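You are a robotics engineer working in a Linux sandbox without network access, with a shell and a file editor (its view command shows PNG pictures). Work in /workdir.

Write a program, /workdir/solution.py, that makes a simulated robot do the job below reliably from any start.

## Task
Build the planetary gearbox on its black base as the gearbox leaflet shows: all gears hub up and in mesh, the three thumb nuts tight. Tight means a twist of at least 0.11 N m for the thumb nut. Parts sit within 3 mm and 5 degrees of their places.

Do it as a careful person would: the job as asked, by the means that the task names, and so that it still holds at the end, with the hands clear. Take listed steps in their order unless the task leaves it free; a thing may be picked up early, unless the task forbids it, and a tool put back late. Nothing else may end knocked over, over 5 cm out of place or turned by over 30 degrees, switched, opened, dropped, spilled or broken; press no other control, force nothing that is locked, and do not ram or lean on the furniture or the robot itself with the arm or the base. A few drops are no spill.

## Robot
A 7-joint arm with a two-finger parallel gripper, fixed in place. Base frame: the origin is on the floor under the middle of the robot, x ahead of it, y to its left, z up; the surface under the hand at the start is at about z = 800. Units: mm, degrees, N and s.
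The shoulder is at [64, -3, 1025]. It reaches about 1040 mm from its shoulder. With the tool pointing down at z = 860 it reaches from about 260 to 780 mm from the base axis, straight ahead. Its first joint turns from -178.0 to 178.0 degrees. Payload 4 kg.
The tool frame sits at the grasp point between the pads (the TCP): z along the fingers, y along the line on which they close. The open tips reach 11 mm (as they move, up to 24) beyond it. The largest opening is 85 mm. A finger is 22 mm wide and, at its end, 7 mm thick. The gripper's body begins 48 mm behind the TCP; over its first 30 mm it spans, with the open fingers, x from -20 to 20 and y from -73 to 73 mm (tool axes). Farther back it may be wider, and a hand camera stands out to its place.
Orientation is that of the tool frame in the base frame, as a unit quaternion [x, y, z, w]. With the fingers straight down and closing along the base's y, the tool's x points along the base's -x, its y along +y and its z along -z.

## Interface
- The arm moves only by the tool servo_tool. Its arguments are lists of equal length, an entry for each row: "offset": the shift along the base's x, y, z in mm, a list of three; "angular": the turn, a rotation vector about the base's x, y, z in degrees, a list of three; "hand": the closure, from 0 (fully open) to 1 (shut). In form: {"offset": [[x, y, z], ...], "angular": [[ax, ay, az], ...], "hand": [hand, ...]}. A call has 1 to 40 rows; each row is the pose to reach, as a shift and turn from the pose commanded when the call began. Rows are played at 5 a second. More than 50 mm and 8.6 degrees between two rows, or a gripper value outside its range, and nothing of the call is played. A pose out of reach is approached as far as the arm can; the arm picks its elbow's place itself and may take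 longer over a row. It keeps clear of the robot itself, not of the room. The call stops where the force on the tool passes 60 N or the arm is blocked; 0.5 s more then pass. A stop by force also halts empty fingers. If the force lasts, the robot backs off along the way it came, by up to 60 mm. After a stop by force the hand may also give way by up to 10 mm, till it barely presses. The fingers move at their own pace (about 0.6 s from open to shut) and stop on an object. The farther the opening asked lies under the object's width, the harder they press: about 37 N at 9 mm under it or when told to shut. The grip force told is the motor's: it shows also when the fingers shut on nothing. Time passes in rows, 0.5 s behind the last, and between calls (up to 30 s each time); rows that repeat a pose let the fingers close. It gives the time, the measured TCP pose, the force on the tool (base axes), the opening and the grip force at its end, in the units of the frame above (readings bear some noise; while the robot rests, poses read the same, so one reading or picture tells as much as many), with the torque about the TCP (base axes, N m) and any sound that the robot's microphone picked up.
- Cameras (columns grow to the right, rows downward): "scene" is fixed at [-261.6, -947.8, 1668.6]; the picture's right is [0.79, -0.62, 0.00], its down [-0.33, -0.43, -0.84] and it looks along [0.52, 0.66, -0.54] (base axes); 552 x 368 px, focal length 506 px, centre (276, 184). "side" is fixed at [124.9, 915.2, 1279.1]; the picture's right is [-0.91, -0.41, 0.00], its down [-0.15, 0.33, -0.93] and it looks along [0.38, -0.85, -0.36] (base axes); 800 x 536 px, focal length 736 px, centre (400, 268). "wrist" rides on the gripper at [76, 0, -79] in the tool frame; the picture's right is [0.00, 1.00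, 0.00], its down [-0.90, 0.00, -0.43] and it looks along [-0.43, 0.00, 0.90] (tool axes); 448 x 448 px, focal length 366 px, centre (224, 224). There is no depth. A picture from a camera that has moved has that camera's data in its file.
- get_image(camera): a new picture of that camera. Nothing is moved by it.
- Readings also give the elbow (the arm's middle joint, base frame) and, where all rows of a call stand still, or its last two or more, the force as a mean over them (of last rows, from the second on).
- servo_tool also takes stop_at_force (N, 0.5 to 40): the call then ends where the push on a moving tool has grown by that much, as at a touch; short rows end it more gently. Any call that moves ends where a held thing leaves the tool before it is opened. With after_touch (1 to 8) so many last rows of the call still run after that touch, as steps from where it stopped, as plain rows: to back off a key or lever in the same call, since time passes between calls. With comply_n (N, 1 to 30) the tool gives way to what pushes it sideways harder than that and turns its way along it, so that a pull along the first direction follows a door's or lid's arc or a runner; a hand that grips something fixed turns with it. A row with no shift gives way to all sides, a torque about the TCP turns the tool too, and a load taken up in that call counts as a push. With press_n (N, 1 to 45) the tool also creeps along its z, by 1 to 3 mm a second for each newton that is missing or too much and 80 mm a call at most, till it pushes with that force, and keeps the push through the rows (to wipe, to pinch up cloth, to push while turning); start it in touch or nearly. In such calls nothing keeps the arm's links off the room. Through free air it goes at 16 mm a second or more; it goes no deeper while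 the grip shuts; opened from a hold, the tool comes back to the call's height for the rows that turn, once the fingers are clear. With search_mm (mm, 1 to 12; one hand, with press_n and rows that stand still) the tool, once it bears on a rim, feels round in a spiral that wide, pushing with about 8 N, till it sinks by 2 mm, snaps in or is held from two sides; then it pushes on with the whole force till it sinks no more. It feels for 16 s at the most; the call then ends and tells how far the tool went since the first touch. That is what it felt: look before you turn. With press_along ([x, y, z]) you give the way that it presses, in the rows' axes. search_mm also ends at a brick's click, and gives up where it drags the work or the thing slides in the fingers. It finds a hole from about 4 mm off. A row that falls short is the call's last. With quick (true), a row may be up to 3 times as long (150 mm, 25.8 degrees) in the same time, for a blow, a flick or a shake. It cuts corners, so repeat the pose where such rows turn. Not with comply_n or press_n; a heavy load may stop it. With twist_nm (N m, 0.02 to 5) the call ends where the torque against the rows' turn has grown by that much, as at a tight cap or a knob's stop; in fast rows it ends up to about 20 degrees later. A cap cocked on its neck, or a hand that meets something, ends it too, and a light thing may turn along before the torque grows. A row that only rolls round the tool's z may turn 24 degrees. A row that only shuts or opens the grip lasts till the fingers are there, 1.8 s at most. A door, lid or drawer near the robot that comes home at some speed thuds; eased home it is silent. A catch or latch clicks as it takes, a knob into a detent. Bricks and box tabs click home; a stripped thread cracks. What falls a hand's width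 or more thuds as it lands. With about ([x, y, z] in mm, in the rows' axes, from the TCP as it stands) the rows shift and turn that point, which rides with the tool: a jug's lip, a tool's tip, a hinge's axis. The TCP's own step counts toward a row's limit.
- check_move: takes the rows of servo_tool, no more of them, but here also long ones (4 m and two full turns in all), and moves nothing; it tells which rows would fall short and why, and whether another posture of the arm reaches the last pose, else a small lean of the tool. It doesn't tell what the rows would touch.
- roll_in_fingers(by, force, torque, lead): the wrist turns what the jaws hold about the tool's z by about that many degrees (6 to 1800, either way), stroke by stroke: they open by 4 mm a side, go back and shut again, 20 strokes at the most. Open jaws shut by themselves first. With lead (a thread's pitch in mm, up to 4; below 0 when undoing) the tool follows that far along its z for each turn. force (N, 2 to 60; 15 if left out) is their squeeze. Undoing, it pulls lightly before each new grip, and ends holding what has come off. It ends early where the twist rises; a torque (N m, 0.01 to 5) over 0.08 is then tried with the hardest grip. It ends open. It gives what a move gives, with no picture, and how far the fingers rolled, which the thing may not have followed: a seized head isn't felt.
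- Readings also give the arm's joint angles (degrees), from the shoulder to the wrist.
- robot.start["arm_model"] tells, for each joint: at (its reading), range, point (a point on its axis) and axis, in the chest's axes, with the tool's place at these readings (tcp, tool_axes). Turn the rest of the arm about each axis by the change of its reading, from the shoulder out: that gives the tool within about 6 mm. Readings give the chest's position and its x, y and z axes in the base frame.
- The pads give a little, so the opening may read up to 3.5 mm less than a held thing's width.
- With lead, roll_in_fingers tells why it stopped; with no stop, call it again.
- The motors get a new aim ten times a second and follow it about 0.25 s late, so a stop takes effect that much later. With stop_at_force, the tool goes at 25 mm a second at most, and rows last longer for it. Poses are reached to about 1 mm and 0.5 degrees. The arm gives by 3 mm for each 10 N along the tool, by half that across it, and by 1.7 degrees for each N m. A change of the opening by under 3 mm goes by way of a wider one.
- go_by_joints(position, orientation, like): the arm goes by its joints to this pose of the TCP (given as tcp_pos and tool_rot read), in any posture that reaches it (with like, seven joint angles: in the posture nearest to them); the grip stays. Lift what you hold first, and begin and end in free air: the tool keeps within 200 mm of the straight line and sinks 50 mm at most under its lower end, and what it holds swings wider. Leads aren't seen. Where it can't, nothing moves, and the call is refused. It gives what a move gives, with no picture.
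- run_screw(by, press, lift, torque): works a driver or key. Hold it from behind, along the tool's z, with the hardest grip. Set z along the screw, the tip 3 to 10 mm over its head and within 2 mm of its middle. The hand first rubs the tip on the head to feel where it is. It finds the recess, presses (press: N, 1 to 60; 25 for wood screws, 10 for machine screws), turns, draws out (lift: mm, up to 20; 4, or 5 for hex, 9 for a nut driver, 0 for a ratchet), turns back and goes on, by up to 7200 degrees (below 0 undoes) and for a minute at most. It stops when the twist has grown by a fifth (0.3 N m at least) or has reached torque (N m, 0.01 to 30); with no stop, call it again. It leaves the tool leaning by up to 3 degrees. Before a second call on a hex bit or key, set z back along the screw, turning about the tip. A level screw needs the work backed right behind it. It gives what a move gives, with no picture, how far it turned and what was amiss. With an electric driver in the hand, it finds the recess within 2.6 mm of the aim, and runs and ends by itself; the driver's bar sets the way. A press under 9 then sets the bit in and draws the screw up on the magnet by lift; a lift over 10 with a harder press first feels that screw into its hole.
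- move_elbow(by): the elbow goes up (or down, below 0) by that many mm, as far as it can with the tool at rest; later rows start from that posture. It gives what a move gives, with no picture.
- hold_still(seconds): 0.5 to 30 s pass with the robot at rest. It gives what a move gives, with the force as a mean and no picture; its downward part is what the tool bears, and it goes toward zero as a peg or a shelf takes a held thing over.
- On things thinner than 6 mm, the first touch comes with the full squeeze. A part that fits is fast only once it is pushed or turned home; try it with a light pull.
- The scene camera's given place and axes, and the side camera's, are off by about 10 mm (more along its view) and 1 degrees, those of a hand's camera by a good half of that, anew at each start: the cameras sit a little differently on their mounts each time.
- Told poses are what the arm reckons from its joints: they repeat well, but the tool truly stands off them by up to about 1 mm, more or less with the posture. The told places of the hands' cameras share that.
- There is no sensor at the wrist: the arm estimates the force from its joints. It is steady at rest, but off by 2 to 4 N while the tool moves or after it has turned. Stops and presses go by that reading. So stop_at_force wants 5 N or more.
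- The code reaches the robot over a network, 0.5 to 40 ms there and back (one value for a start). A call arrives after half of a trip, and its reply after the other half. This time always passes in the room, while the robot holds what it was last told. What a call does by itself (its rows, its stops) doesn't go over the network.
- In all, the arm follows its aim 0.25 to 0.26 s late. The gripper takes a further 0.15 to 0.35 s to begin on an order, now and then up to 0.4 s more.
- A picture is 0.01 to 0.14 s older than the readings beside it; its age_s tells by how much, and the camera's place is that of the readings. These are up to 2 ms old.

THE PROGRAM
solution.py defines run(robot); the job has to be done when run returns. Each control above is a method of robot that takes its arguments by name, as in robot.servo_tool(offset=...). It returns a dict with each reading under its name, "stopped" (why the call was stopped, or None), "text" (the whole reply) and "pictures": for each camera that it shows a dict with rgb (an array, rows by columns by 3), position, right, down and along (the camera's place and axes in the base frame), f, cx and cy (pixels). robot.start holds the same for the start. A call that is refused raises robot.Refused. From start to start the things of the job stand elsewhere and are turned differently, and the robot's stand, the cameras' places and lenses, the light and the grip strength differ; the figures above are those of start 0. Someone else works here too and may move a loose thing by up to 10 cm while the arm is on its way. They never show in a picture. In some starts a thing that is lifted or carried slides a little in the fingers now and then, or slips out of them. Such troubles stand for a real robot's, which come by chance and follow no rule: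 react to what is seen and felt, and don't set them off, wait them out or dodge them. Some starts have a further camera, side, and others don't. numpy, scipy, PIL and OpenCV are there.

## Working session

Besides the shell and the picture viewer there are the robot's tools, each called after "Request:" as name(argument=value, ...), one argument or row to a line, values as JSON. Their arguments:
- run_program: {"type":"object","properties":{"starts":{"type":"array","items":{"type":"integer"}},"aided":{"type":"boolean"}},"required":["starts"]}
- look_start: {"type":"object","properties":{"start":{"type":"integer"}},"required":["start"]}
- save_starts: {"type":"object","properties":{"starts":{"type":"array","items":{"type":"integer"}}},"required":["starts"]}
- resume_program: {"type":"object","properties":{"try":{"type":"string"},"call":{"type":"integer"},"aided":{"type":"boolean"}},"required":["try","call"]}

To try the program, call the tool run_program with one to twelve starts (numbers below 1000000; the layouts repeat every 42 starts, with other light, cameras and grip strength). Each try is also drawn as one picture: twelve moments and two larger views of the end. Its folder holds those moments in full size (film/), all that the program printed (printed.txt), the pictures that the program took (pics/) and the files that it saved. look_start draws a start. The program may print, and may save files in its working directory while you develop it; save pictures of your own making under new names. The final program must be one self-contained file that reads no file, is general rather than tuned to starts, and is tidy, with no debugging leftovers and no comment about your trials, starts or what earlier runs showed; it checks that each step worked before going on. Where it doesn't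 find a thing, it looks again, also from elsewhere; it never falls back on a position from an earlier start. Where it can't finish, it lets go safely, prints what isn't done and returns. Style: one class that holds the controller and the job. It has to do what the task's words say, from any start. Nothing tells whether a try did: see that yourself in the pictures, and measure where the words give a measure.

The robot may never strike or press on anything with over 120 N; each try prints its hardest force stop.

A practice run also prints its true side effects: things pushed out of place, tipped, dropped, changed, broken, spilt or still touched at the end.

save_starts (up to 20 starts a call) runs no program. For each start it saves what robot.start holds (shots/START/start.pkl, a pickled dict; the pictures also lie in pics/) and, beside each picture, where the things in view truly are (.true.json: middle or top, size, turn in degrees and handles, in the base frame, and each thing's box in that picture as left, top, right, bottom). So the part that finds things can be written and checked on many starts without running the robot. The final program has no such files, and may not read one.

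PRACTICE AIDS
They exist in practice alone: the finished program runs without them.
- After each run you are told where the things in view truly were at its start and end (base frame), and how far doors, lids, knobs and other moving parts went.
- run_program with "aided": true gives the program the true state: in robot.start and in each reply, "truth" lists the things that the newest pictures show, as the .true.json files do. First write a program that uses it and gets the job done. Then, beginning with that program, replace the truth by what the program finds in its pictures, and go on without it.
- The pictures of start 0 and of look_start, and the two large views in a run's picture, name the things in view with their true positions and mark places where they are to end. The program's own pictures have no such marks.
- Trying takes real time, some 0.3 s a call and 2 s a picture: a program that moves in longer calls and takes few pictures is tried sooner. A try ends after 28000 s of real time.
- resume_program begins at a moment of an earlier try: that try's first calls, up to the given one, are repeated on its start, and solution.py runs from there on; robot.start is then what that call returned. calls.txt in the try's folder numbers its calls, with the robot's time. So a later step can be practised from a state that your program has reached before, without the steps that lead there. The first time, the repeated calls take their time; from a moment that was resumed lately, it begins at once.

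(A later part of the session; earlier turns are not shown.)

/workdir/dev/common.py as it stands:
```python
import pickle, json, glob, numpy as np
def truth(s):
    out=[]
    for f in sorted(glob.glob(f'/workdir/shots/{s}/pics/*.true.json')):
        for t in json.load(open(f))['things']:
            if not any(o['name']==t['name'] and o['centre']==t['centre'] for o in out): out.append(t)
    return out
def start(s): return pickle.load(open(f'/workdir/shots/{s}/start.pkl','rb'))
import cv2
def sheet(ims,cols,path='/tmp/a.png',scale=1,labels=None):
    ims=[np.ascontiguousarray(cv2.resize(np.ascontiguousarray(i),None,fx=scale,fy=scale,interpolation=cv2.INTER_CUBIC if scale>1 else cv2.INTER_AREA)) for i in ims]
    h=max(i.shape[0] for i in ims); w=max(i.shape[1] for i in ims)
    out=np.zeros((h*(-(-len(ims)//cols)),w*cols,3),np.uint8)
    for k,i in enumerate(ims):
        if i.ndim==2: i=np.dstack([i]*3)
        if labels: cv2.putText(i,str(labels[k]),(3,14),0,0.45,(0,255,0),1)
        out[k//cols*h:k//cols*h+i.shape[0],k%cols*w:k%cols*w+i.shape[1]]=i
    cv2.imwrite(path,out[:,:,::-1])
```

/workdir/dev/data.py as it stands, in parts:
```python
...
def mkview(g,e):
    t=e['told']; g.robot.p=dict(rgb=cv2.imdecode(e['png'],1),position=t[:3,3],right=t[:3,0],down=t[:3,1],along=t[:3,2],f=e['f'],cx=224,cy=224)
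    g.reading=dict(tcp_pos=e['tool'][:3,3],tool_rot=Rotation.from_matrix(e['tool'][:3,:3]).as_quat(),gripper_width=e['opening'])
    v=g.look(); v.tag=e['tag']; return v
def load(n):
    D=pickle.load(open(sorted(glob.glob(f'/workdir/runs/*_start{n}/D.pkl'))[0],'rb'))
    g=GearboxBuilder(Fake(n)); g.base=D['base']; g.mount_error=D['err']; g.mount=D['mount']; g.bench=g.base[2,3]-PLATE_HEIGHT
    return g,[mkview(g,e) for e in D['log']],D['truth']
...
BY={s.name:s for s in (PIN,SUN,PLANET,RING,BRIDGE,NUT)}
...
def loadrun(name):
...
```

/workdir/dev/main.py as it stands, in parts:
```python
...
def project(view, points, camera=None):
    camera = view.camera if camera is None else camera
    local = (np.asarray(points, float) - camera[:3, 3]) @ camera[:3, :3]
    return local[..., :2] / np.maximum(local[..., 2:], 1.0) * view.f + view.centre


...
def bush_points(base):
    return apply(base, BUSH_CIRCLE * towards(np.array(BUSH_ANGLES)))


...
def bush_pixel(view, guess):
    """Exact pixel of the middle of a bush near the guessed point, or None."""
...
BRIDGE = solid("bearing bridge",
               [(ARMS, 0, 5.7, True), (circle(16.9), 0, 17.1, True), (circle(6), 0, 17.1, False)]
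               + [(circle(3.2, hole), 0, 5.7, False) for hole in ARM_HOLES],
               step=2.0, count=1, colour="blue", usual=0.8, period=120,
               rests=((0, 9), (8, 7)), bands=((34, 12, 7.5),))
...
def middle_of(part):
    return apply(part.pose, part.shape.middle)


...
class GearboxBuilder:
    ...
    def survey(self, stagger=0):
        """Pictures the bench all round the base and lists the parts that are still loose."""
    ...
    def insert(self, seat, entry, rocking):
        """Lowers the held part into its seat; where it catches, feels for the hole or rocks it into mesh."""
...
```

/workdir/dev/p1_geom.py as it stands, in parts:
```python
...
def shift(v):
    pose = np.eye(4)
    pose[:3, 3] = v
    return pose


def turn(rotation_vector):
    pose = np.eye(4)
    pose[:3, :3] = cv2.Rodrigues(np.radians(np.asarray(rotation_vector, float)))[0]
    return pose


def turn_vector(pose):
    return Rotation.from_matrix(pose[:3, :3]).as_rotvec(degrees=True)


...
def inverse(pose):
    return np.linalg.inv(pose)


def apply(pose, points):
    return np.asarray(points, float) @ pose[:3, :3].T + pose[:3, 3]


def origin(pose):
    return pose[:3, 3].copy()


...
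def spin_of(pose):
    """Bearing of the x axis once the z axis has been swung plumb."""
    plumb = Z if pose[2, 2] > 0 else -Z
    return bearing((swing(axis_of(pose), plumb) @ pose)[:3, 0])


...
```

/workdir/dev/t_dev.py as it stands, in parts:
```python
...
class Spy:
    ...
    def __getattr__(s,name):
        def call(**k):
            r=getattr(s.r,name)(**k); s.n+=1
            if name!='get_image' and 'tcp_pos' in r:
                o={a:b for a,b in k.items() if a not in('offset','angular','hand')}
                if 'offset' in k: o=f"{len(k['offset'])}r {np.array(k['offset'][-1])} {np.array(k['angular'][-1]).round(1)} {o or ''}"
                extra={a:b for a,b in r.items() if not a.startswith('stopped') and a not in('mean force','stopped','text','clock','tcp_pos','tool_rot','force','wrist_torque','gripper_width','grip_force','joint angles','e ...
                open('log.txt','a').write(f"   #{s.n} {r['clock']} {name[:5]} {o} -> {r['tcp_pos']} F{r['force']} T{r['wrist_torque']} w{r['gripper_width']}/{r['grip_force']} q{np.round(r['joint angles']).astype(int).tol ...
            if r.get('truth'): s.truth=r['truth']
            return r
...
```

View /workdir/runs/012_start26/film.png

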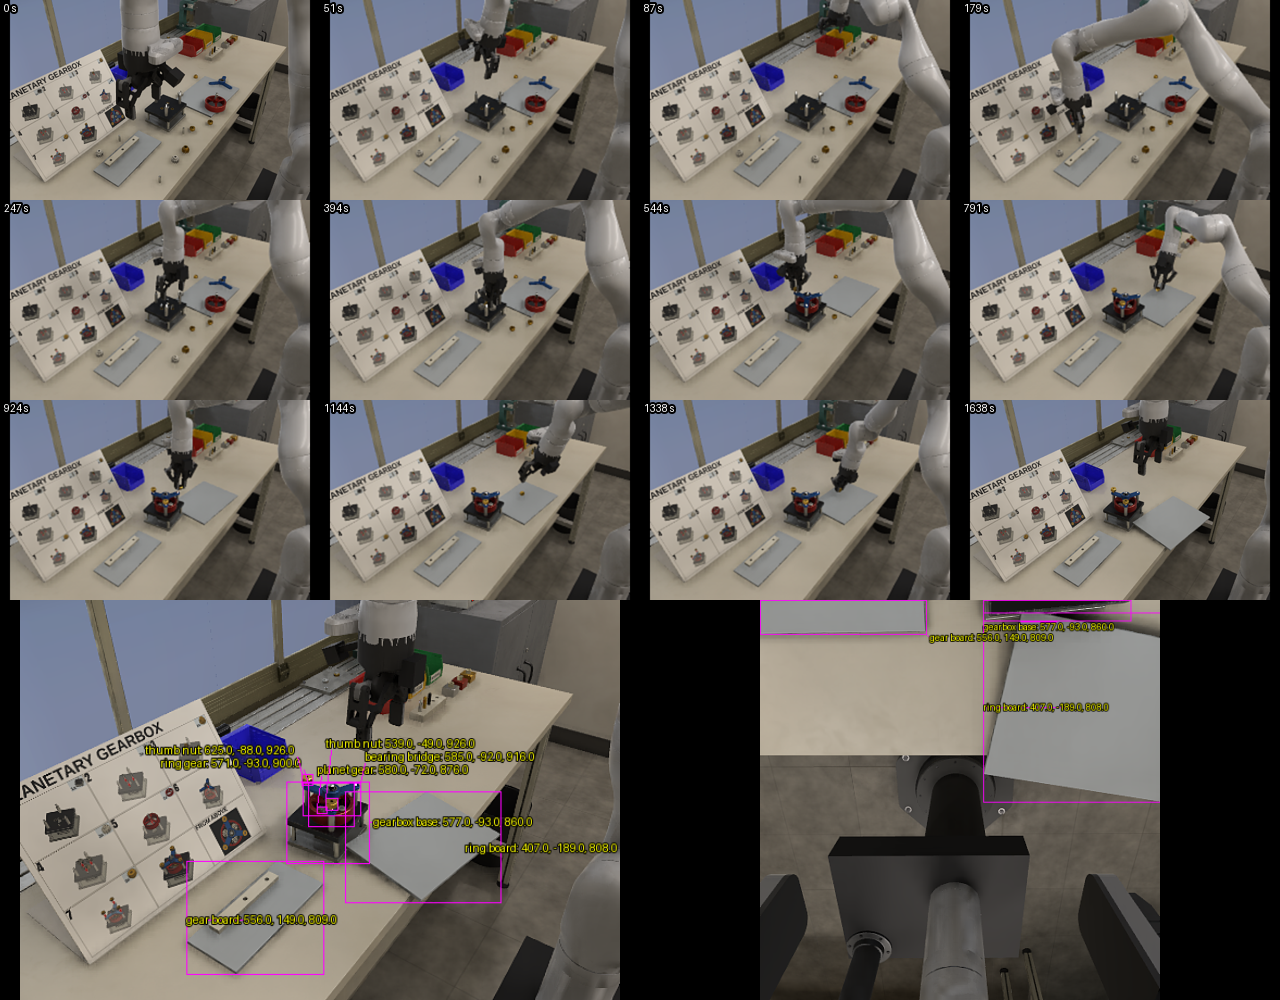

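```bash
cd /workdir/dev; export OMP_NUM_THREADS=1 OPENBLAS_NUM_THREADS=1; sed -i "s/not in('mean force',/not in('stops so far','out of reach, approached as far as the arm can','mean force',/; s/o={a:b for a,b in k.items() if a not in('offset','angular','hand')}/o={a:b for a,b in k.items() if a not in('offset','angular','hand','position','orientation','like')}/" t_dev.py
cat > /tmp/a.py <<'E'
import sys; sys.path.insert(0,'/workdir/dev')
from data import *
np.set_printoptions(precision=2,suppress=True,linewidth=200)
g,E=loadrun('012_start26'); last={}
for k,e in enumerate(E):
    for t in e['truth']:
        if t['name'] in('gearbox base','ring board'):
            c=(tuple(np.round(t['centre'],0)),round(t.get('turn_deg',t.get('yaw',0)) or 0))
            if last.get(t['name'])!=c: print(k,e['n'],t['name'],c); last[t['name']]=c
print(t)
for s in (1,2,5,11,26,33,40):
    g,E=loadrun(f'012_start{s}'); g0,V,T=load(s)
    print(s,origin(g.mount_error),turn_vector(g.mount_error),origin(g.base),round(spin_of(g.base),1),'|',origin(g0.mount_error),turn_vector(g0.mount_error),origin(g0.base),round(spin_of(g0.base),1))
g,E=loadrun('012_start11')
sheet([cv2.imdecode(e['png'],1) for e in E[:12]],4,scale=0.7,labels=list(range(12)))
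E
python3 /tmp/a.py; head -22 ../runs/012_start11/log.txt | sed 's/{.*}//' | cut -c1-200
```

```text
0 3 gearbox base ((np.float64(570.0), np.float64(-95.0), np.float64(860.0)), -90)
1 5 ring board ((np.float64(509.0), np.float64(-348.0), np.float64(804.0)), -93)
129 428 ring board ((np.float64(499.0), np.float64(-278.0), np.float64(804.0)), -95)
129 428 gearbox base ((np.float64(573.0), np.float64(-84.0), np.float64(860.0)), -95)
145 501 gearbox base ((np.float64(577.0), np.float64(-93.0), np.float64(860.0)), -85)
145 501 ring board ((np.float64(501.0), np.float64(-295.0), np.float64(804.0)), -96)
272 862 ring board ((np.float64(405.0), np.float64(-189.0), np.float64(817.0)), -99)
273 868 ring board ((np.float64(407.0), np.float64(-189.0), np.float64(808.0)), -100)
{'name': 'short bolt', 'centre': [840.0, 591.0, 870.0], 'size': [11.0, 13.0, 30.0], 'yaw': -82.0, 'tilt': 0, 'foot_top_z': [855.0, 885.0]}
1 [0.97 0.16 3.15] [ 0.02 -0.5  -0.24] [512.35 203.97 865.17] -0.4 | [ 1.49 -0.4   3.52] [-0.05 -0.64 -0.3 ] [512.28 204.13 864.67] -0.4
2 [-1.12  2.85  0.33] [ 0.28  0.72 -0.26] [663.5  -94.29 864.9 ] 0.1 | [-1.14  1.98  0.72] [ 0.1   0.72 -0.22] [663.47 -94.24 864.46] 0.1
5 [-0.22  2.79  7.  ] [-0.17  0.24 -0.53] [362.88 355.96 866.13] 0.1 | [-0.77  2.2   7.37] [-0.28  0.36 -0.17] [362.82 355.99 865.97] -0.2
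11 [ 3.14  2.75 -6.6 ] [ 0.46  0.01 -0.23] [500.64 224.47 865.2 ] 45.9 | [ 3.13  2.29 -6.29] [0.39 0.01 0.56] [500.77 224.44 864.86] 45.2
26 [ 4.21  0.85 15.41] [ 0.16  0.58 -0.43] [563.49 -94.47 865.99] 0.4 | [ 4.28  0.59 15.63] [0.07 0.54 0.16] [563.45 -94.49 865.79] -0.2
33 [ 1.5  -4.8   6.98] [-0.49  0.54 -0.33] [663.63  55.79 866.55] 0.4 | [ 1.37 -4.5   6.88] [-0.44  0.55 -0.27] [663.62  55.77 866.56] 0.3
40 [ 4.11  5.13 -1.48] [ 0.05 -0.17 -0.22] [563.63 -44.4  866.87] -0.1 | [ 3.4   4.42 -1.3 ] [-0.12  0.02 -0.86] [563.7  -44.31 866.75] 0.6
   #1 7.1 go_by  -> [419.8, 0.0, 1140.3] F[5.9, 3.9, -3.2] T[-0.58, 0.79, 0.06] w85.2/0.0 q[4, 6, 5, 83, -1, 91, 1]  
   #2 9.2 servo 8r [71.81  0.2  40.12] [ -0. -35.   0.]  -> [491.8, -0.1, 1180.4] F[5.3, 1.1, -2.7] T[-0.12, 0.23, -0.15] w85.2/0.1 q[-1, -8, -1, 100, 0, 54, 0]  
   #4 11.8 servo 10r [-78.12 247.61   0.  ] [-0. -0. 35.]  -> [413.6, 248.1, 1180.2] F[5.8, 0.0, -1.1] T[0.07, 0.32, 0.2] w85.2/0.0 q[14, -8, -17, 99, -5, 54, 5]  
   #6 13.8 servo 7r [  55.9   -35.43 -119.45] [-5.2  8.6 -7.6]  -> [469.4, 212.2, 1060.6] F[6.8, -0.7, -2.8] T[0.14, 0.61, 0.19] w85.2/0.1 q[12, 5, -16, 104, 2, 46, -2]  
   #8 15.6 servo 6r [  -0.66   -0.67 -101.25] [-0. -0. -0.]  -> [468.7, 212.0, 959.7] F[5.7, 1.4, -3.2] T[-0.08, 0.38, 0.11] w85.2/0.0 q[15, 12, -14, 117, 8, 26, -7]  
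   #10 19.1 servo 14r [41.36  6.22 14.54] [  4.7  26.4 -73.8]  -> [510.7, 217.7, 974.4] F[4.7, 1.5, -2.6] T[-0.3, 0.45, 0.09] w85.2/0.0 q[28, 29, 4, 81, -2, 70, -72]  
   #12 22.5 servo 14r [-17.05  -4.17  -0.89] [ -0.   -0.  -75.3]  -> [493.1, 214.0, 973.5] F[1.8, 1.2, -2.4] T[-0.08, 0.13, 0.02] w85.2/0.0 q[40, 28, 22, 86, -10, 69, -140]  
   #13 23.3 move_ 
   #14 24.9 go_by  -> [493.4, 213.7, 973.2] F[1.6, 0.7, -1.9] T[-0.1, 0.05, 0.07] w85.2/0.1 q[27, 27, 1, 85, -1, 68, -148]  
   #16 26.9 servo 7r [-38.49 -25.59  -2.61] [  8.3 -20.4   9.8]  -> [454.2, 187.8, 970.8] F[4.0, 1.0, -2.9] T[0.0, 0.44, 0.09] w85.2/0.1 q[24, 9, -1, 117, -1, 32, -137]  
   #18 32.1 servo 23r [57.88 42.19  5.06] [-28.3  -3.5 137.8]  -> [513.2, 229.9, 975.1] F[3.5, 2.9, -4.2] T[-0.31, 0.3, 0.18] w85.2/0.1 q[10, 33, -29, 78, 16, 72, -13]  
   #19 33.3 move_ 
   #20 34.8 go_by  -> [512.6, 230.6, 976.1] F[3.7, 5.0, -5.2] T[-0.64, 0.41, 0.04] w85.2/0.1 q[26, 30, -1, 79, 0, 71, 0]  
   #22 38.2 servo 14r [-14.69   7.26  -0.38] [-0. -0. 75.]  -> [498.1, 238.0, 975.0] F[4.0, 1.5, -1.5] T[-0.15, 0.44, -0.01] w85.2/0.0 q[17, 30, -19, 81, 10, 70, 65]  
   #24 41.5 servo 13r [-53.48 -28.91  -4.72] [ -2.2 -23.1  64.2]  -> [444.3, 208.5, 970.3] F[1.7, 0.4, -1.9] T[0.05, 0.12, -0.1] w85.2/0.1 q[-2, 12, -37, 116, 17, 34, 122]  
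   #25 43.8 go_by  -> [443.8, 209.0, 970.7] F[0.9, 1.6, -2.6] T[-0.25, -0.17, -0.25] w85.2/0.0 q[29, 9, 0, 117, 2, 32, 137]  
   #27 45.8 servo 7r [42.69 16.51  4.76] [-11.7  18.7   9.9]  -> [487.2, 224.7, 974.8] F[0.5, -0.7, 0.1] T[0.13, 0.16, 0.14] w85.2/0.1 q[26, 27, -2, 85, 1, 68, 148]  
   #29 49.4 servo 15r [-45.48  37.95 106.59] [ 15.   -6.4 -79.5]  -> [441.3, 263.5, 1082.1] F[4.0, -0.1, -5.0] T[0.1, 0.09, 0.01] w85.2/0.1 q[45, 10, 11, 91, 0, 65, 62]  
@30 v11 FIND_BASE [500.64 224.47 865.2 ] tilt 0.0 spin 45.9 [ 3.14  2.75 -6.6 ] [ 0.46  0.01 -0.23]
   #31 53.9 servo 19r [ 227.79 -396.38  -73.11] [  27.2   -6.2 -104.7]  -> [669.4, -133.8, 1008.7] F[5.3, 0.9, -4.2] T[-0.29, 0.16, -0.21] w85.2/0.1 q[10, 31, 36, 83, -27, 49, 20]  
   #32 55.0 move_ 
   #33 56.9 go_by  -> [668.7, -133.5, 1008.7] F[3.1, 2.6, -5.9] T[-0.48, -0.23, -0.23] w85.2/0.2 q[-12, 28, 0, 82, 1, 45, -1]  
```

View /tmp/a.png

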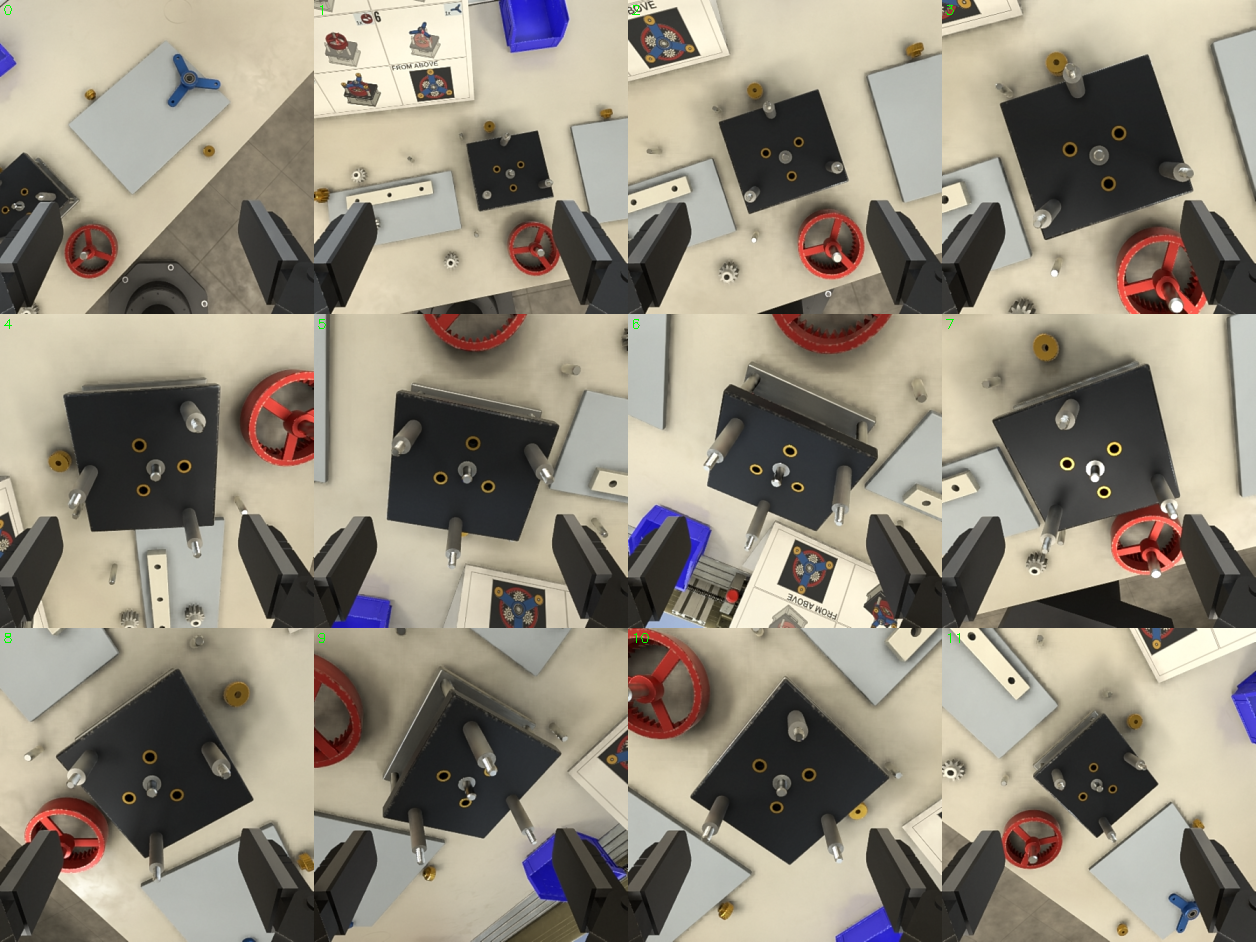

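```bash
cd /workdir/dev; export OMP_NUM_THREADS=1 OPENBLAS_NUM_THREADS=1
cat > t11.py <<'E'
from data import *
np.set_printoptions(precision=2,suppress=True,linewidth=200)
out={}
for s in (1,2,3,5,11,26,33,40,41):
    g,E=loadrun(f'012_start{s}'); E=E[:[k for k,e in enumerate(E) if e['tag']=='inspect'][0]]
    g.base=E[-1]['base']; rough=g.base
    V=[mkview(g,e) for e in E]; S=[]
    for v in V:
        S+=[(v,k,p) for k,p in enumerate(bush_pixel(v,b) for b in bush_points(g.base)) if p is not None]
    def poses(q): return rough@shift(q[:3])@turn(Z*q[3]),shift(q[4:7])@turn(q[7:10])
    def mis(q,S):
        b,e=poses(q); B=bush_points(b); R=[]
        for v,k,p in S:
            u=(project(v,B[k],v.told@e)-v.centre)/v.f
            if len(q)>10: u=u*(1+q[10]/100+q[11]/100*(u@u))
            R.append(u*v.f+v.centre-p)
        return np.r_[np.ravel(R),0.3*q/[99,99,5,99,5,5,10,1,1,1,3,10][:len(q)]]
    yaw=[t for e in E for t in e['truth'] if t['name']=='gearbox base'][0]['yaw']+90
    for n,SS in ((10,[x for x in S if x[0].tag!='survey']),(10,S),(12,S)):
        r=least_squares(mis,np.zeros(n),args=(SS,),loss='soft_l1',f_scale=.5); b,e=poses(r.x)
        print(s,len(SS),origin(b),round(spin_of(b)-yaw,2),r.x[4:],np.sqrt(np.mean(r.fun**2)).round(2))
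        if n==10: out[s]=(b,e)
pickle.dump(out,open('/tmp/cal.pkl','wb'))
E
python3 t11.py
```

```text
1 31 [512.35 203.97 865.16] -0.16 [ 0.94  0.14  3.17  0.02 -0.49 -0.5 ] 0.21
1 40 [512.34 203.99 865.08] -0.05 [ 1.04  0.5   3.39  0.12 -0.52 -0.61] 0.23
1 40 [512.34 203.99 865.09] -0.05 [ 0.97  0.54  4.01  0.13 -0.5  -0.61 -0.34  0.4 ] 0.22
2 33 [663.5  -94.29 864.9 ] 0.13 [-1.08  2.82  0.36  0.27  0.71 -0.3 ] 0.17
2 47 [663.51 -94.29 864.89] 0.09 [-1.17  2.79  0.54  0.26  0.73 -0.24] 0.17
2 47 [663.51 -94.29 864.88] 0.09 [-1.2   2.84 -0.11  0.27  0.74 -0.24  0.21  0.15] 0.17
3 33 [512.01   4.27 866.05] -0.21 [ 2.06 -1.4   5.74  0.27 -0.27 -0.54] 0.17
3 49 [512.01   4.29 865.97] -0.07 [ 2.14 -1.21  5.85  0.34 -0.29 -0.7 ] 0.21
3 49 [512.02   4.29 865.98] -0.07 [ 2.14 -1.16  6.84  0.35 -0.3  -0.7  -0.52  0.37] 0.21
5 32 [362.88 355.95 866.14] 0.06 [-0.12  2.74  6.93 -0.19  0.22 -0.47] 0.16
5 42 [362.88 355.95 866.16] 0.08 [-0.17  2.76  6.83 -0.19  0.23 -0.46] 0.15
5 42 [362.88 355.95 866.17] 0.08 [-0.22  2.78  7.5  -0.18  0.24 -0.46 -0.28  0.03] 0.15
11 33 [500.63 224.47 865.13] -0.04 [ 3.29  2.64 -6.55  0.42 -0.04  0.75] 0.18
11 42 [500.63 224.46 865.26] 0.01 [ 3.33  2.75 -6.64  0.44 -0.05  0.7 ] 0.18
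11 42 [500.63 224.46 865.26] 0.01 [ 3.33  2.75 -6.53  0.44 -0.05  0.7  -0.03 -0.05] 0.18
26 33 [563.49 -94.47 865.97] 0.11 [ 4.15  0.79 15.41  0.14  0.6  -0.1 ] 0.15
26 45 [563.49 -94.49 865.98] 0.07 [ 4.21  0.78 15.33  0.14  0.57 -0.08] 0.15
26 45 [563.49 -94.49 865.98] 0.06 [ 4.26  0.78 16.22  0.14  0.56 -0.08 -0.39  0.1 ] 0.15
33 33 [663.62  55.79 866.48] -0.03 [ 1.54 -4.7   6.96 -0.45  0.53  0.07] 0.18
33 48 [663.62  55.78 866.48] -0.01 [ 1.55 -4.61  6.92 -0.43  0.53  0.06] 0.18
33 48 [663.62  55.79 866.48] -0.01 [ 1.56 -4.6   6.75 -0.42  0.52  0.06  0.13 -0.19] 0.17
40 33 [563.63 -44.41 866.88] 0.03 [ 3.98  5.14 -1.53  0.05 -0.14 -0.35] 0.14
40 47 [563.64 -44.4  866.94] 0.06 [ 3.88  4.95 -1.33 -0.01 -0.11 -0.36] 0.15
40 47 [563.64 -44.4  866.93] 0.06 [ 3.88  4.97 -1.75 -0.   -0.11 -0.35  0.11  0.19] 0.15
41 33 [513.16   5.44 866.01] 0.31 [-1.34  3.99  3.6  -0.97 -0.56 -0.25] 0.16
41 47 [513.16   5.45 866.01] -0.02 [-1.71  3.98  3.6  -0.96 -0.46  0.11] 0.16
41 47 [513.16   5.45 866.01] -0.03 [-1.7   3.94  2.98 -0.97 -0.46  0.11  0.29 -0.13] 0.16
```

```bash
cd /workdir/dev; export OMP_NUM_THREADS=1 OPENBLAS_NUM_THREADS=1
cat > t12.py <<'E'
# offline survey of the first survey of logged runs, against the truth
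from data import *
import time
np.set_printoptions(precision=1,suppress=True,linewidth=200)
CAL=pickle.load(open('/tmp/cal.pkl','rb')) if os.path.exists('/tmp/cal.pkl') else {}
def first_survey(name):
    g,E=loadrun(name); s=int(name.split('start')[1])
    k0=[k for k,e in enumerate(E) if e['tag']=='survey'][0]; k1=[k for k,e in enumerate(E) if k>k0 and e['tag']!='survey'][0]
    g.base=E[k0]['base']
    if name.startswith('012') and s in CAL: g.base,g.mount_error=CAL[s]
    V=[mkview(g,e) for e in E[k0:k1]]; T={}
    for e in E[:k1]:
        for t in e['truth']:
            if t['name'] in BY: T[t['name'],tuple(t['centre'])]=t
    it=iter(V+[None]*9); g.look_at=lambda *a,**k: next(it); g.open_in_the_clear=lambda o:None
    g.survey(); return g,E,V,list(T.values())
if __name__=='__main__':
  for name in sys.argv[1:]:
    t0=time.time(); g,E,V,T=first_survey(name); o=[]
    for p in g.loose:
        d=min([(np.linalg.norm((middle_of(p)-t['centre'])[:2]),k) for k,t in enumerate(T) if t['name']==p.shape.name],default=(99,0))
        ok=d[0]<(17 if p.shape is BRIDGE else 5)
        if ok: T.pop(d[1])
        o.append(f"{p.shape.name[:3]}{p.shape.name[-3:]} {p.score:.2f}"+('' if ok else f' FALSE{apply(inverse(g.base),middle_of(p))}'))
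    print(name,round(time.time()-t0),' '.join(o),'MISSING',[(t['name'],t['centre']) for t in T])
E
python3 t12.py 012_start11 012_start1 012_start26 012_start40
cat > /tmp/a.py <<'E'
import sys; sys.path.insert(0,'/workdir/dev')
from data import *
g,E=loadrun('012_start11')
sheet([cv2.imdecode(E[k]['png'],1) for k in (76,77,83)],3,scale=0.9)
E
python3 /tmp/a.py
```

```text
012_start11 23 rinear 1.10 beadge 1.09 thunut 1.15 thunut 1.08 thunut 0.70 FALSE[  91.5 -222.6  -57.8] sunear 1.08 plaear 1.18 plaear 1.14 plaear 1.14 plapin 1.22 plapin 1.14 plapin 0.75 FALSE[  6.3 159.8 -32.5] plapin 0.63 FALSE[  9.8 144.5 -52.4] plapin 0.58 FALSE[  6.9 281.2 -32.7] plapin 0.56 plapin 0.53 FALSE[ 10.4 296.3 -52.1] plapin 0.49 FALSE[  9.5 220.2 -44.3] plapin 0.48 FALSE[ 27.7 113.5 -55.6] plapin 0.46 FALSE[210.3 445.5 -61.1] MISSING [('thumb nut', [717.0, 128.0, 811.0])]
012_start1 20 rinear 1.21 beadge 1.07 thunut 1.10 thunut 1.10 thunut 1.08 sunear 0.94 plaear 1.21 plaear 1.21 plaear 1.16 plapin 1.29 plapin 1.03 plapin 0.70 FALSE[  6.9 159.5 -32.5] plapin 0.57 FALSE[169.5 145.  -49.8] plapin 0.54 FALSE[  7.2 282.5 -32.2] plapin 0.53 MISSING []
012_start26 22 rinear 1.14 beadge 1.08 thunut 1.11 thunut 1.09 thunut 1.04 sunear 0.98 plaear 1.23 plaear 1.13 plaear 1.08 plapin 1.54 plapin 1.04 plapin 0.91 MISSING []
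012_start40 28 rinear 1.15 beadge 1.04 thunut 1.10 thunut 1.09 thunut 1.05 sunear 0.92 plaear 0.93 plaear 0.59 plaear 0.50 plapin 1.34 plapin 1.15 plapin 0.98 MISSING []
```

View /tmp/a.png

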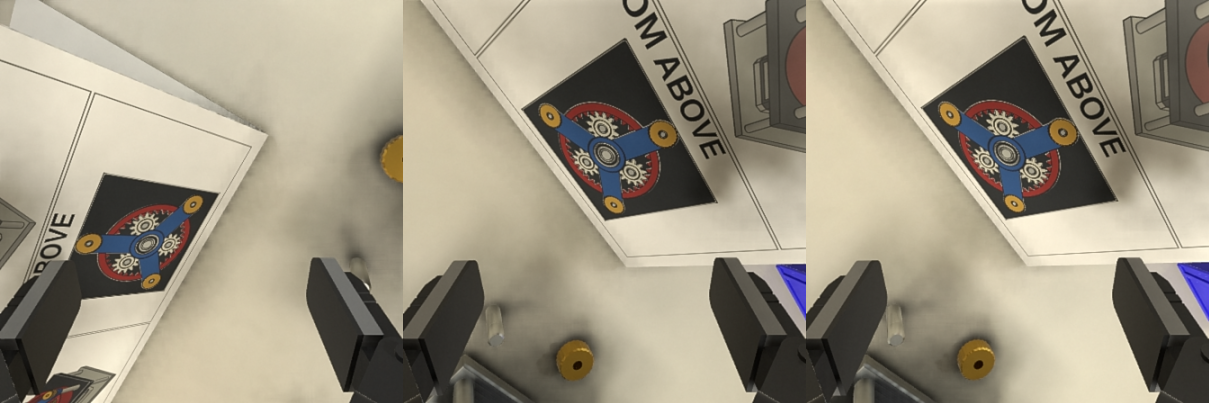

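```bash
cd /workdir/runs; for s in 1 2 3 5 33 40 41; do echo "== $s"; grep -B4 "START_THREAD" 012_start$s/log.txt | grep -v "^--" | awk '/LOWER/{printf "L%s ",$4} /press_n/{match($0,/-> [^T]*/); printf "%s", substr($0,RSTART+3,RLENGTH-3)} /force.: 7/{match($0,/-> [^T]*/); printf "| %s %s\n", substr($0,RSTART+3,RLENGTH-3), ($0~/TOUCH/)?"STOP":""}'; grep -E "False|PLAN_MOVE|SURVEY|FOLLOW|left the|search_mm" 012_start$s/log.txt | cut -c1-130; done; python3 -c "
import pickle; s=pickle.load(open('/workdir/shots/0/start.pkl','rb')); print(s['arm_model']['range'],s['arm_model']['point'])"
```

```text
== 1
L6.68 [568.1, 203.9, 946.2] F[1.9, -0.3, 3.5] | [568.1, 203.9, 946.2] F[4.4, 2.7, -3.8]  
L6.52 [485.5, 251.9, 946.0] F[1.9, -0.6, 4.1] | [485.6, 251.9, 946.0] F[-0.6, 0.3, -1.2]  STOP
L6.45 [484.9, 156.6, 945.8] F[1.5, -0.7, 3.3] | [485.0, 156.7, 945.8] F[0.9, -0.2, -0.2]  STOP
@72 v30 SURVEY 
   #90 160.8 servo 3r [0. 0. 0.] [ 0.  0. -0.] {'press_n': 8, 'search_mm': 4} -> [525.2, 224.4, 895.7] F[0.0, 0.2, 0.9] T[0.16, -0
@125 v45 INSPECT False planet pin [522.81 365.97 822.36] tilt 90.36 score 0.47 was 0.58
@136 v48 INSPECT False planet pin [685.21 350.48 815.03] tilt 1.67 score 0.39 was 0.47
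@144 v50 PLAN_MOVE [368.89 390.21 826.1 ] tilt 180.0 spin 43.6 part [379.32 400.14 803.87] tilt 90.0 spin 40.0
@167 v55 PLAN_MOVE [370.54 393.19 827.26] tilt 170.0 spin 59.6 part [361.24 377.32 803.87] tilt 90.0 spin 20.0
@195 v61 PLAN_MOVE [370.84 392.99 827.26] tilt 170.0 spin 54.0 part [360.04 378.11 803.87] tilt 90.0 spin 0.0
@218 v66 PLAN_MOVE [364.68 382.73 825.52] tilt 180.0 spin 61.2 part [375.76 402.89 804.08] tilt 90.0 spin -57.6
@241 v71 PLAN_MOVE [360.54 375.19 826.1 ] tilt 180.0 spin 61.2 part [375.75 402.89 803.87] tilt 90.0 spin -0.0
@264 v76 PLAN_MOVE [370.85 392.99 827.26] tilt 170.0 spin 54.0 part [360.03 378.11 803.87] tilt 90.0 spin -0.0
@287 v81 PLAN_MOVE [345.24 392.45 826.84] tilt 120.0 spin -6.0 part [368.68 390.   800.17] tilt 0.0 spin -60.0
@337 v92 PLAN_MOVE [374.54 396.02 838.52] tilt 170.0 spin 51.7 part [373.71 394.97 799.52] tilt 0.0 spin 60.0
@506 v138 PICK False thumb nut [528.94 -25.49 814.76] pitch 0.00 roll -3.27 gap 11 w 32.70 0.00
@518 v141 INSPECT False thumb nut [531.85 -30.18 817.96] tilt 47.62 score 0.02 was 1.02
@558 v161 SURVEY 
== 2
L5.95 [718.2, -93.9, 944.9] F[-1.3, 0.8, 3.1] | [718.2, -93.9, 944.9] F[-0.2, 0.1, -1.9]  STOP
L6.14 [635.6, -46.7, 945.1] F[-3.6, 1.4, 5.5] | [635.6, -46.7, 945.1] F[0.3, -0.7, -7.0]  
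L6.60 [635.8, -141.9, 945.7] F[0.5, -2.3, 3.3] | [635.8, -141.9, 945.7] F[-0.3, 0.5, -1.9]  STOP
@70 v30 SURVEY 
@120 v45 INSPECT False planet pin [671.95  63.95 822.34] tilt 89.13 score 0.38 was 0.74
@126 v47 PLAN_MOVE [518.07 180.48 844.33] tilt 180.0 spin 22.7 part [518.07 180.48 799.9 ] tilt 0.0 spin -180.0
@175 v58 PLAN_MOVE [524.39 160.85 838.25] tilt 170.0 spin 15.5 part [523.1  160.49 799.25] tilt 0.0 spin 20.0
@282 v84 PLAN_MOVE [520.37  94.49 825.84] tilt 180.0 spin 19.5 part [523.2   95.49 799.75] tilt 0.0 spin -0.0
@371 v108 PLAN_MOVE [522.25  95.31 829.48] tilt 170.0 spin 11.0 part [523.2   95.49 799.6 ] tilt 0.0 spin 40.0
@421 v119 PLAN_MOVE [521.05  95.89 830.23] tilt 160.0 spin -10.6 part [523.2   95.49 799.6 ] tilt 0.0 spin 0.0
@476 v131 PLAN_MOVE [514.52 107.56 828.12] tilt 120.0 spin -54.3 part [523.2   95.49 799.6 ] tilt 0.0 spin -40.0
== 3
L6.58 [566.9, 5.4, 946.5] F[0.5, 2.2, 4.2] | [566.9, 5.3, 946.6] F[2.9, 2.4, -4.5]  
L6.60 [485.7, 51.4, 946.8] F[3.2, 1.1, 2.7] | [485.7, 51.4, 946.8] F[2.1, 1.8, -4.8]  
L6.69 [484.7, -43.1, 947.1] F[3.0, 2.3, 3.2] | [484.8, -43.1, 947.1] F[1.0, -1.2, 0.7]  STOP
@71 v30 SURVEY 
@125 v45 INSPECT False planet pin [518.91 164.77 832.98] tilt 1.17 score 0.54 was 0.69
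@133 v48 INSPECT False planet pin [ 570.08 -357.36  815.9 ] tilt 0.09 score 0.28 was 0.61
@246 v78 INSPECT False planet gear [601.66 -98.33 810.74] tilt 0.67 score 0.47 was 0.75
@288 v98 SURVEY 
== 5
L5.01 [418.8, 355.8, 944.6] F[-0.2, 0.9, 2.2] | [418.8, 355.8, 944.6] F[0.3, 0.2, -4.7]  
L6.22 [335.1, 403.5, 946.7] F[2.6, -0.4, 4.5] | [335.1, 403.5, 946.7] F[0.8, 0.4, -5.4]  
L6.72 [336.0, 307.9, 947.2] F[2.4, 1.5, 2.1] | [336.0, 308.0, 947.2] F[0.0, -0.6, -0.8]  STOP
@72 v31 SURVEY 
@224 v72 PLAN_MOVE [221.45 542.13 827.76] tilt 170.0 spin 74.0 part [222.46 545.65 800.98] tilt 0.0 spin 40.0
@297 v92 PICK False bearing bridge [262.02 -18.93 816.48] pitch 7.00 roll -0.02 gap 11 w 0.00 20.80
@342 v112 SURVEY 
@437 v133 PICK False thumb nut [471.98 346.64 807.17] pitch 0.00 roll -56.92 gap 11 w 33.10 0.10
@455 v136 PICK False thumb nut [471.85 346.75 806.85] pitch 0.00 roll -58.35 gap 11 w 33.10 0.00
@463 v138 PLAN_MOVE [222.83 546.54 830.71] tilt 170.0 spin 67.2 part [222.46 545.65 800.83] tilt 0.0 spin 80.0
== 33
L6.60 [718.6, 54.3, 948.0] F[1.5, -0.1, 2.0] | [718.7, 54.4, 948.0] F[1.4, -2.9, -2.9]  
L5.95 [635.7, 102.7, 946.8] F[0.9, 0.7, 2.9] | [635.7, 102.7, 946.8] F[2.8, -1.4, -2.4]  
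L6.20 [636.6, 6.7, 947.0] F[1.4, -0.5, 4.9] | [636.6, 6.8, 947.0] F[2.0, -1.8, -0.7]  
@72 v30 SURVEY 
@78 v32 PLAN_MOVE [ 564.69 -229.59  851.53] tilt 170.0 spin -18.4 part [ 565.46 -229.84  809.55] tilt 0.0 spin -60.0
@153 v50 PLAN_MOVE [ 570.99 -233.26  852.16] tilt 170.0 spin -31.7 part [ 565.46 -229.84  809.55] tilt 0.0 spin -120.0
@203 v61 PLAN_MOVE [ 585.18 -231.88  835.5 ] tilt 180.0 spin -27.8 part [ 590.49 -234.68  808.9 ] tilt 0.0 spin -80.0
@296 v87 PLAN_MOVE [519.65 243.81 841.18] tilt 160.0 spin 21.3 part [522.41 244.89 801.4 ] tilt 0.0 spin -0.0
   #381 668.2 servo 3r [0. 0. 0.] [ 0. -0. -0.] {'press_n': 8, 'search_mm': 4} -> [659.2, 51.5, 950.1] F[7.1, 6.4, 5.0] T[0.0, 0.3
@387 v108 INSERT False
@403 v112 FOLLOW_BASE [663.63  55.79 866.55] tilt 0.0 spin 0.4
@456 v126 PLAN_MOVE [ 614.1  -164.3   839.13] tilt 170.0 spin -13.3 part [ 615.04 -164.52  809.25] tilt 0.0 spin -0.0
@507 v137 PLAN_MOVE [ 612.93 -163.96  839.88] tilt 160.0 spin -15.0 part [ 615.04 -164.52  809.25] tilt 0.0 spin -0.0
== 40
L6.41 [618.1, -45.0, 947.7] F[-2.9, 0.5, 4.1] | [618.2, -45.0, 947.7] F[-0.7, -0.4, -1.3]  STOP
L5.61 [535.8, 3.2, 947.1] F[-3.7, 1.7, 2.5] | [535.8, 3.1, 947.1] F[-2.5, 1.0, -4.2]  
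L6.01 [536.0, -91.8, 947.4] F[-0.5, 0.6, 2.6] | [536.0, -91.8, 947.4] F[0.0, -0.2, -0.6]  STOP
@67 v30 SURVEY 
@144 v50 PLAN_MOVE [450.35 351.7  840.22] tilt 170.0 spin 41.7 part [449.35 350.81 801.22] tilt 0.0 spin -120.0
@245 v76 PLAN_MOVE [426.57 282.67 841.49] tilt 160.0 spin 37.8 part [424.22 280.85 801.72] tilt 0.0 spin -60.0
@376 v108 PICK False thumb nut [ 597.87 -182.06  816.15] pitch 0.00 roll -1.38 gap 11 w 33.30 0.20
@386 v111 INSPECT False thumb nut [ 600.13 -181.03  809.65] tilt 48.14 score 0.15 was 1.06
@432 v131 SURVEY 
== 41
L6.23 [568.2, 4.8, 947.1] F[-1.6, -2.2, 5.5] | [568.2, 4.9, 947.1] F[2.0, -1.8, -4.0]  
L5.96 [485.4, 52.7, 946.0] F[-1.7, -2.3, 4.6] | [485.4, 52.7, 946.1] F[2.8, -0.8, -4.4]  
L6.48 [486.0, -43.3, 946.6] F[1.0, -2.6, 5.2] | [486.0, -43.3, 946.6] F[3.1, -2.6, 0.7]  STOP
@73 v30 SURVEY 
   #163 258.6 servo 17r [  46.34 -350.42   60.76] [ -0.1   0.2 -61.3]  -> [493.3, 166.2, 910.8] F[3.4, -4.9, 1.7] T[0.56, 0.49, -0
@165 v52 INSERT False
@210 v72 SURVEY 
@411 v126 PLAN_MOVE [ 504.43 -205.52  836.27] tilt 160.0 spin -45.1 part [ 513.45 -214.56  808.74] tilt 0.0 spin -40.0
@414 v126 PICK False thumb nut [ 588.21 -202.34  809.66] pitch 20.00 roll 8.64 gap 11 w 33.20 0.00
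@420 v128 PLAN_MOVE [ 508.82 -208.56  837.85] tilt 150.0 spin -52.3 part [ 513.45 -214.56  808.74] tilt 0.0 spin -40.0
@428 v130 PICK False thumb nut [ 588.45 -202.05  809.76] pitch 30.00 roll 6.52 gap 11 w 0.00 24.10
@472 v150 SURVEY 
@478 v152 PLAN_MOVE [ 521.46 -217.69  840.88] tilt 180.0 spin -21.3 part [ 513.45 -214.56  808.74] tilt 0.0 spin -100.0
[[-175.0, 175.0], [-126.0, 126.0], [-175.0, 175.0], [2.0, 145.0], [-175.0, 175.0], [-117.0, 117.0], [-175.0, 175.0]] [[60.0, 0.0, -128.4], [64.3, -3.2, 0.0], [101.7, 35.9, 203.4], [129.0, 82.8, 406.8], [251.8, 250.3, 388.6], [316.7, 333.6, 379.3], [316.5, 333.6, 211.9]]
```

```bash
cd /workdir/runs; cat 012_*/log.txt | grep CHECK_GRIP | python3 -c "
import sys,re
import numpy as np
R={}
for l in sys.stdin:
    n=re.search(r'GRIP (\w+ \w+)',l)[1]; v=[float(x) for x in re.findall(r'-?\d+\.\d*(?:e-\d+)?',l)]; R.setdefault(n,[]).append(v)
for n,v in R.items(): v=np.array(v); print(n,len(v),np.abs(v[:,:6]).max(0).round(1),np.sort(v[:,6])[:6],np.median(v[:,6]))
"; cat 012_*/log.txt | grep -E "LOWER|CONFIRM" | awk '/LOWER/{l=l" "$4} /CONFIRM/{a[$5$6]=a[$5$6] " |" l " s" $7; l=""} END{for(k in a) if (k!="thumbnut") print k, a[k]}' | cut -c1-520; grep -h READ_TEETH 012_start{1,2,40}/log.txt | cut -d' ' -f4- | tr '\n' ' '
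```

```text
planet pin 72 [1.2 0.9 0.1 0.  0.4 1.5] [0.24 0.41 0.46 0.53 0.56 0.56] 0.965
sun gear 25 [1.  0.7 0.  0.  0.3 4.2] [0.81 0.81 1.45 1.45 1.45 1.46] 1.6
planet gear 56 [0.8 0.8 0.  0.  0.4 2.4] [0.53 0.59 0.85 0.86 0.89 0.9 ] 1.0750000000000002
ring gear 16 [1.  0.5 0.1 0.1 0.8 0.7] [1.1  1.13 1.17 1.18 1.18 1.18] 1.21
bearing bridge 20 [0.7 0.7 0.  0.1 1.2 1. ] [0.35 0.74 0.8  0.98 0.99 1.  ] 1.0150000000000001
thumb nut 79 [1.  0.8 0.1 0.  0.8 2.1] [0.69 0.71 0.71 0.73 0.74 0.74] 0.88
sungear  | -0.32 0.24 s1.57 | -0.33 0.06 s1.57 | -0.01 s1.48 | 0.15 s0.60 | -0.71 -0.80 s1.67 | -0.11 -0.44 s1.33 | -0.25 s1.57 | -0.49 s1.57
bearingbridge  | 0.58 s0.93 | 0.38 s0.91 | 0.54 s0.92 | 0.57 s0.86 | 10.00 10.29 10.30 10.59 10.49 -3.51 0.70 s0.97 | 0.01 s0.88 | 0.01 s0.95 | 0.17 s0.88
ringgear  | 0.99 s1.20 | 1.19 s1.14 | 0.59 s1.12 | 0.35 s1.12 | 0.18 s1.18 | 0.31 s1.01 | 0.74 s1.23 | 0.73 s1.09
planetgear  | -0.22 s1.52 | -0.27 s1.44 | 0.20 s1.19 | 0.21 s1.46 | 0.32 s1.39 | -0.56 -0.40 s1.12 | 0.52 s1.53 | -0.22 s1.51 | -0.10 s1.30 | -0.02 s1.48 | -0.53 s1.42 | -0.09 s1.28 | -0.58 s1.52 | -0.44 s1.53 | -0.91 -0.57 s1.22 | 0.11 s1.40 | -0.80 s1.37 | -1.28 -0.55 s0.55 | 0.02 s1.39 | 0.08 s1.39 | -0.20 s1.16 | 0.50 s1.53 | -0.16 s1.43 | -0.41 -0.13 s1.24
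planetpin  | 9.32 -0.69 s0.99 | 0.54 s1.41 | -0.93 -0.59 -0.73 -0.67 -1.11 -0.66 -1.00 0.22 s1.32 | -0.16 s1.23 | 0.11 s1.38 | 0.58 s1.14 | -0.42 s1.37 | -0.24 -0.10 s1.36 | 0.29 s1.19 | -0.45 s1.44 | 0.17 s1.33 | -0.49 -1.69 -0.65 -1.10 -0.87 -0.70 s1.04 | 0.29 s1.22 | -0.02 s1.36 | -1.42 -0.43 s0.97 | -0.03 s1.10 | -1.06 -0.41 s1.11 | -0.26 s1.35 | -0.25 s1.27 | -0.10 s1.36 | 0.31 s1.19 | 0.08 s1.39 | -0.26 s1.35 | -0.08 s1.19 | -0.03 s1.16 | -0.04 s1.36
[17.4] [17.5, 27.8] [16.9, 27.8, 28.3] [16.9, 27.9, 28.2, 27.7] [17.7] [21.2, 22.2] [21.4, 22.6, 23.0] [21.0, 22.7, 22.8, 27.1] [5.3] [6.1, 10.1] [3.3, 11.0, 12.0] [29.4, 14.6, 13.0, 21.4] 
```

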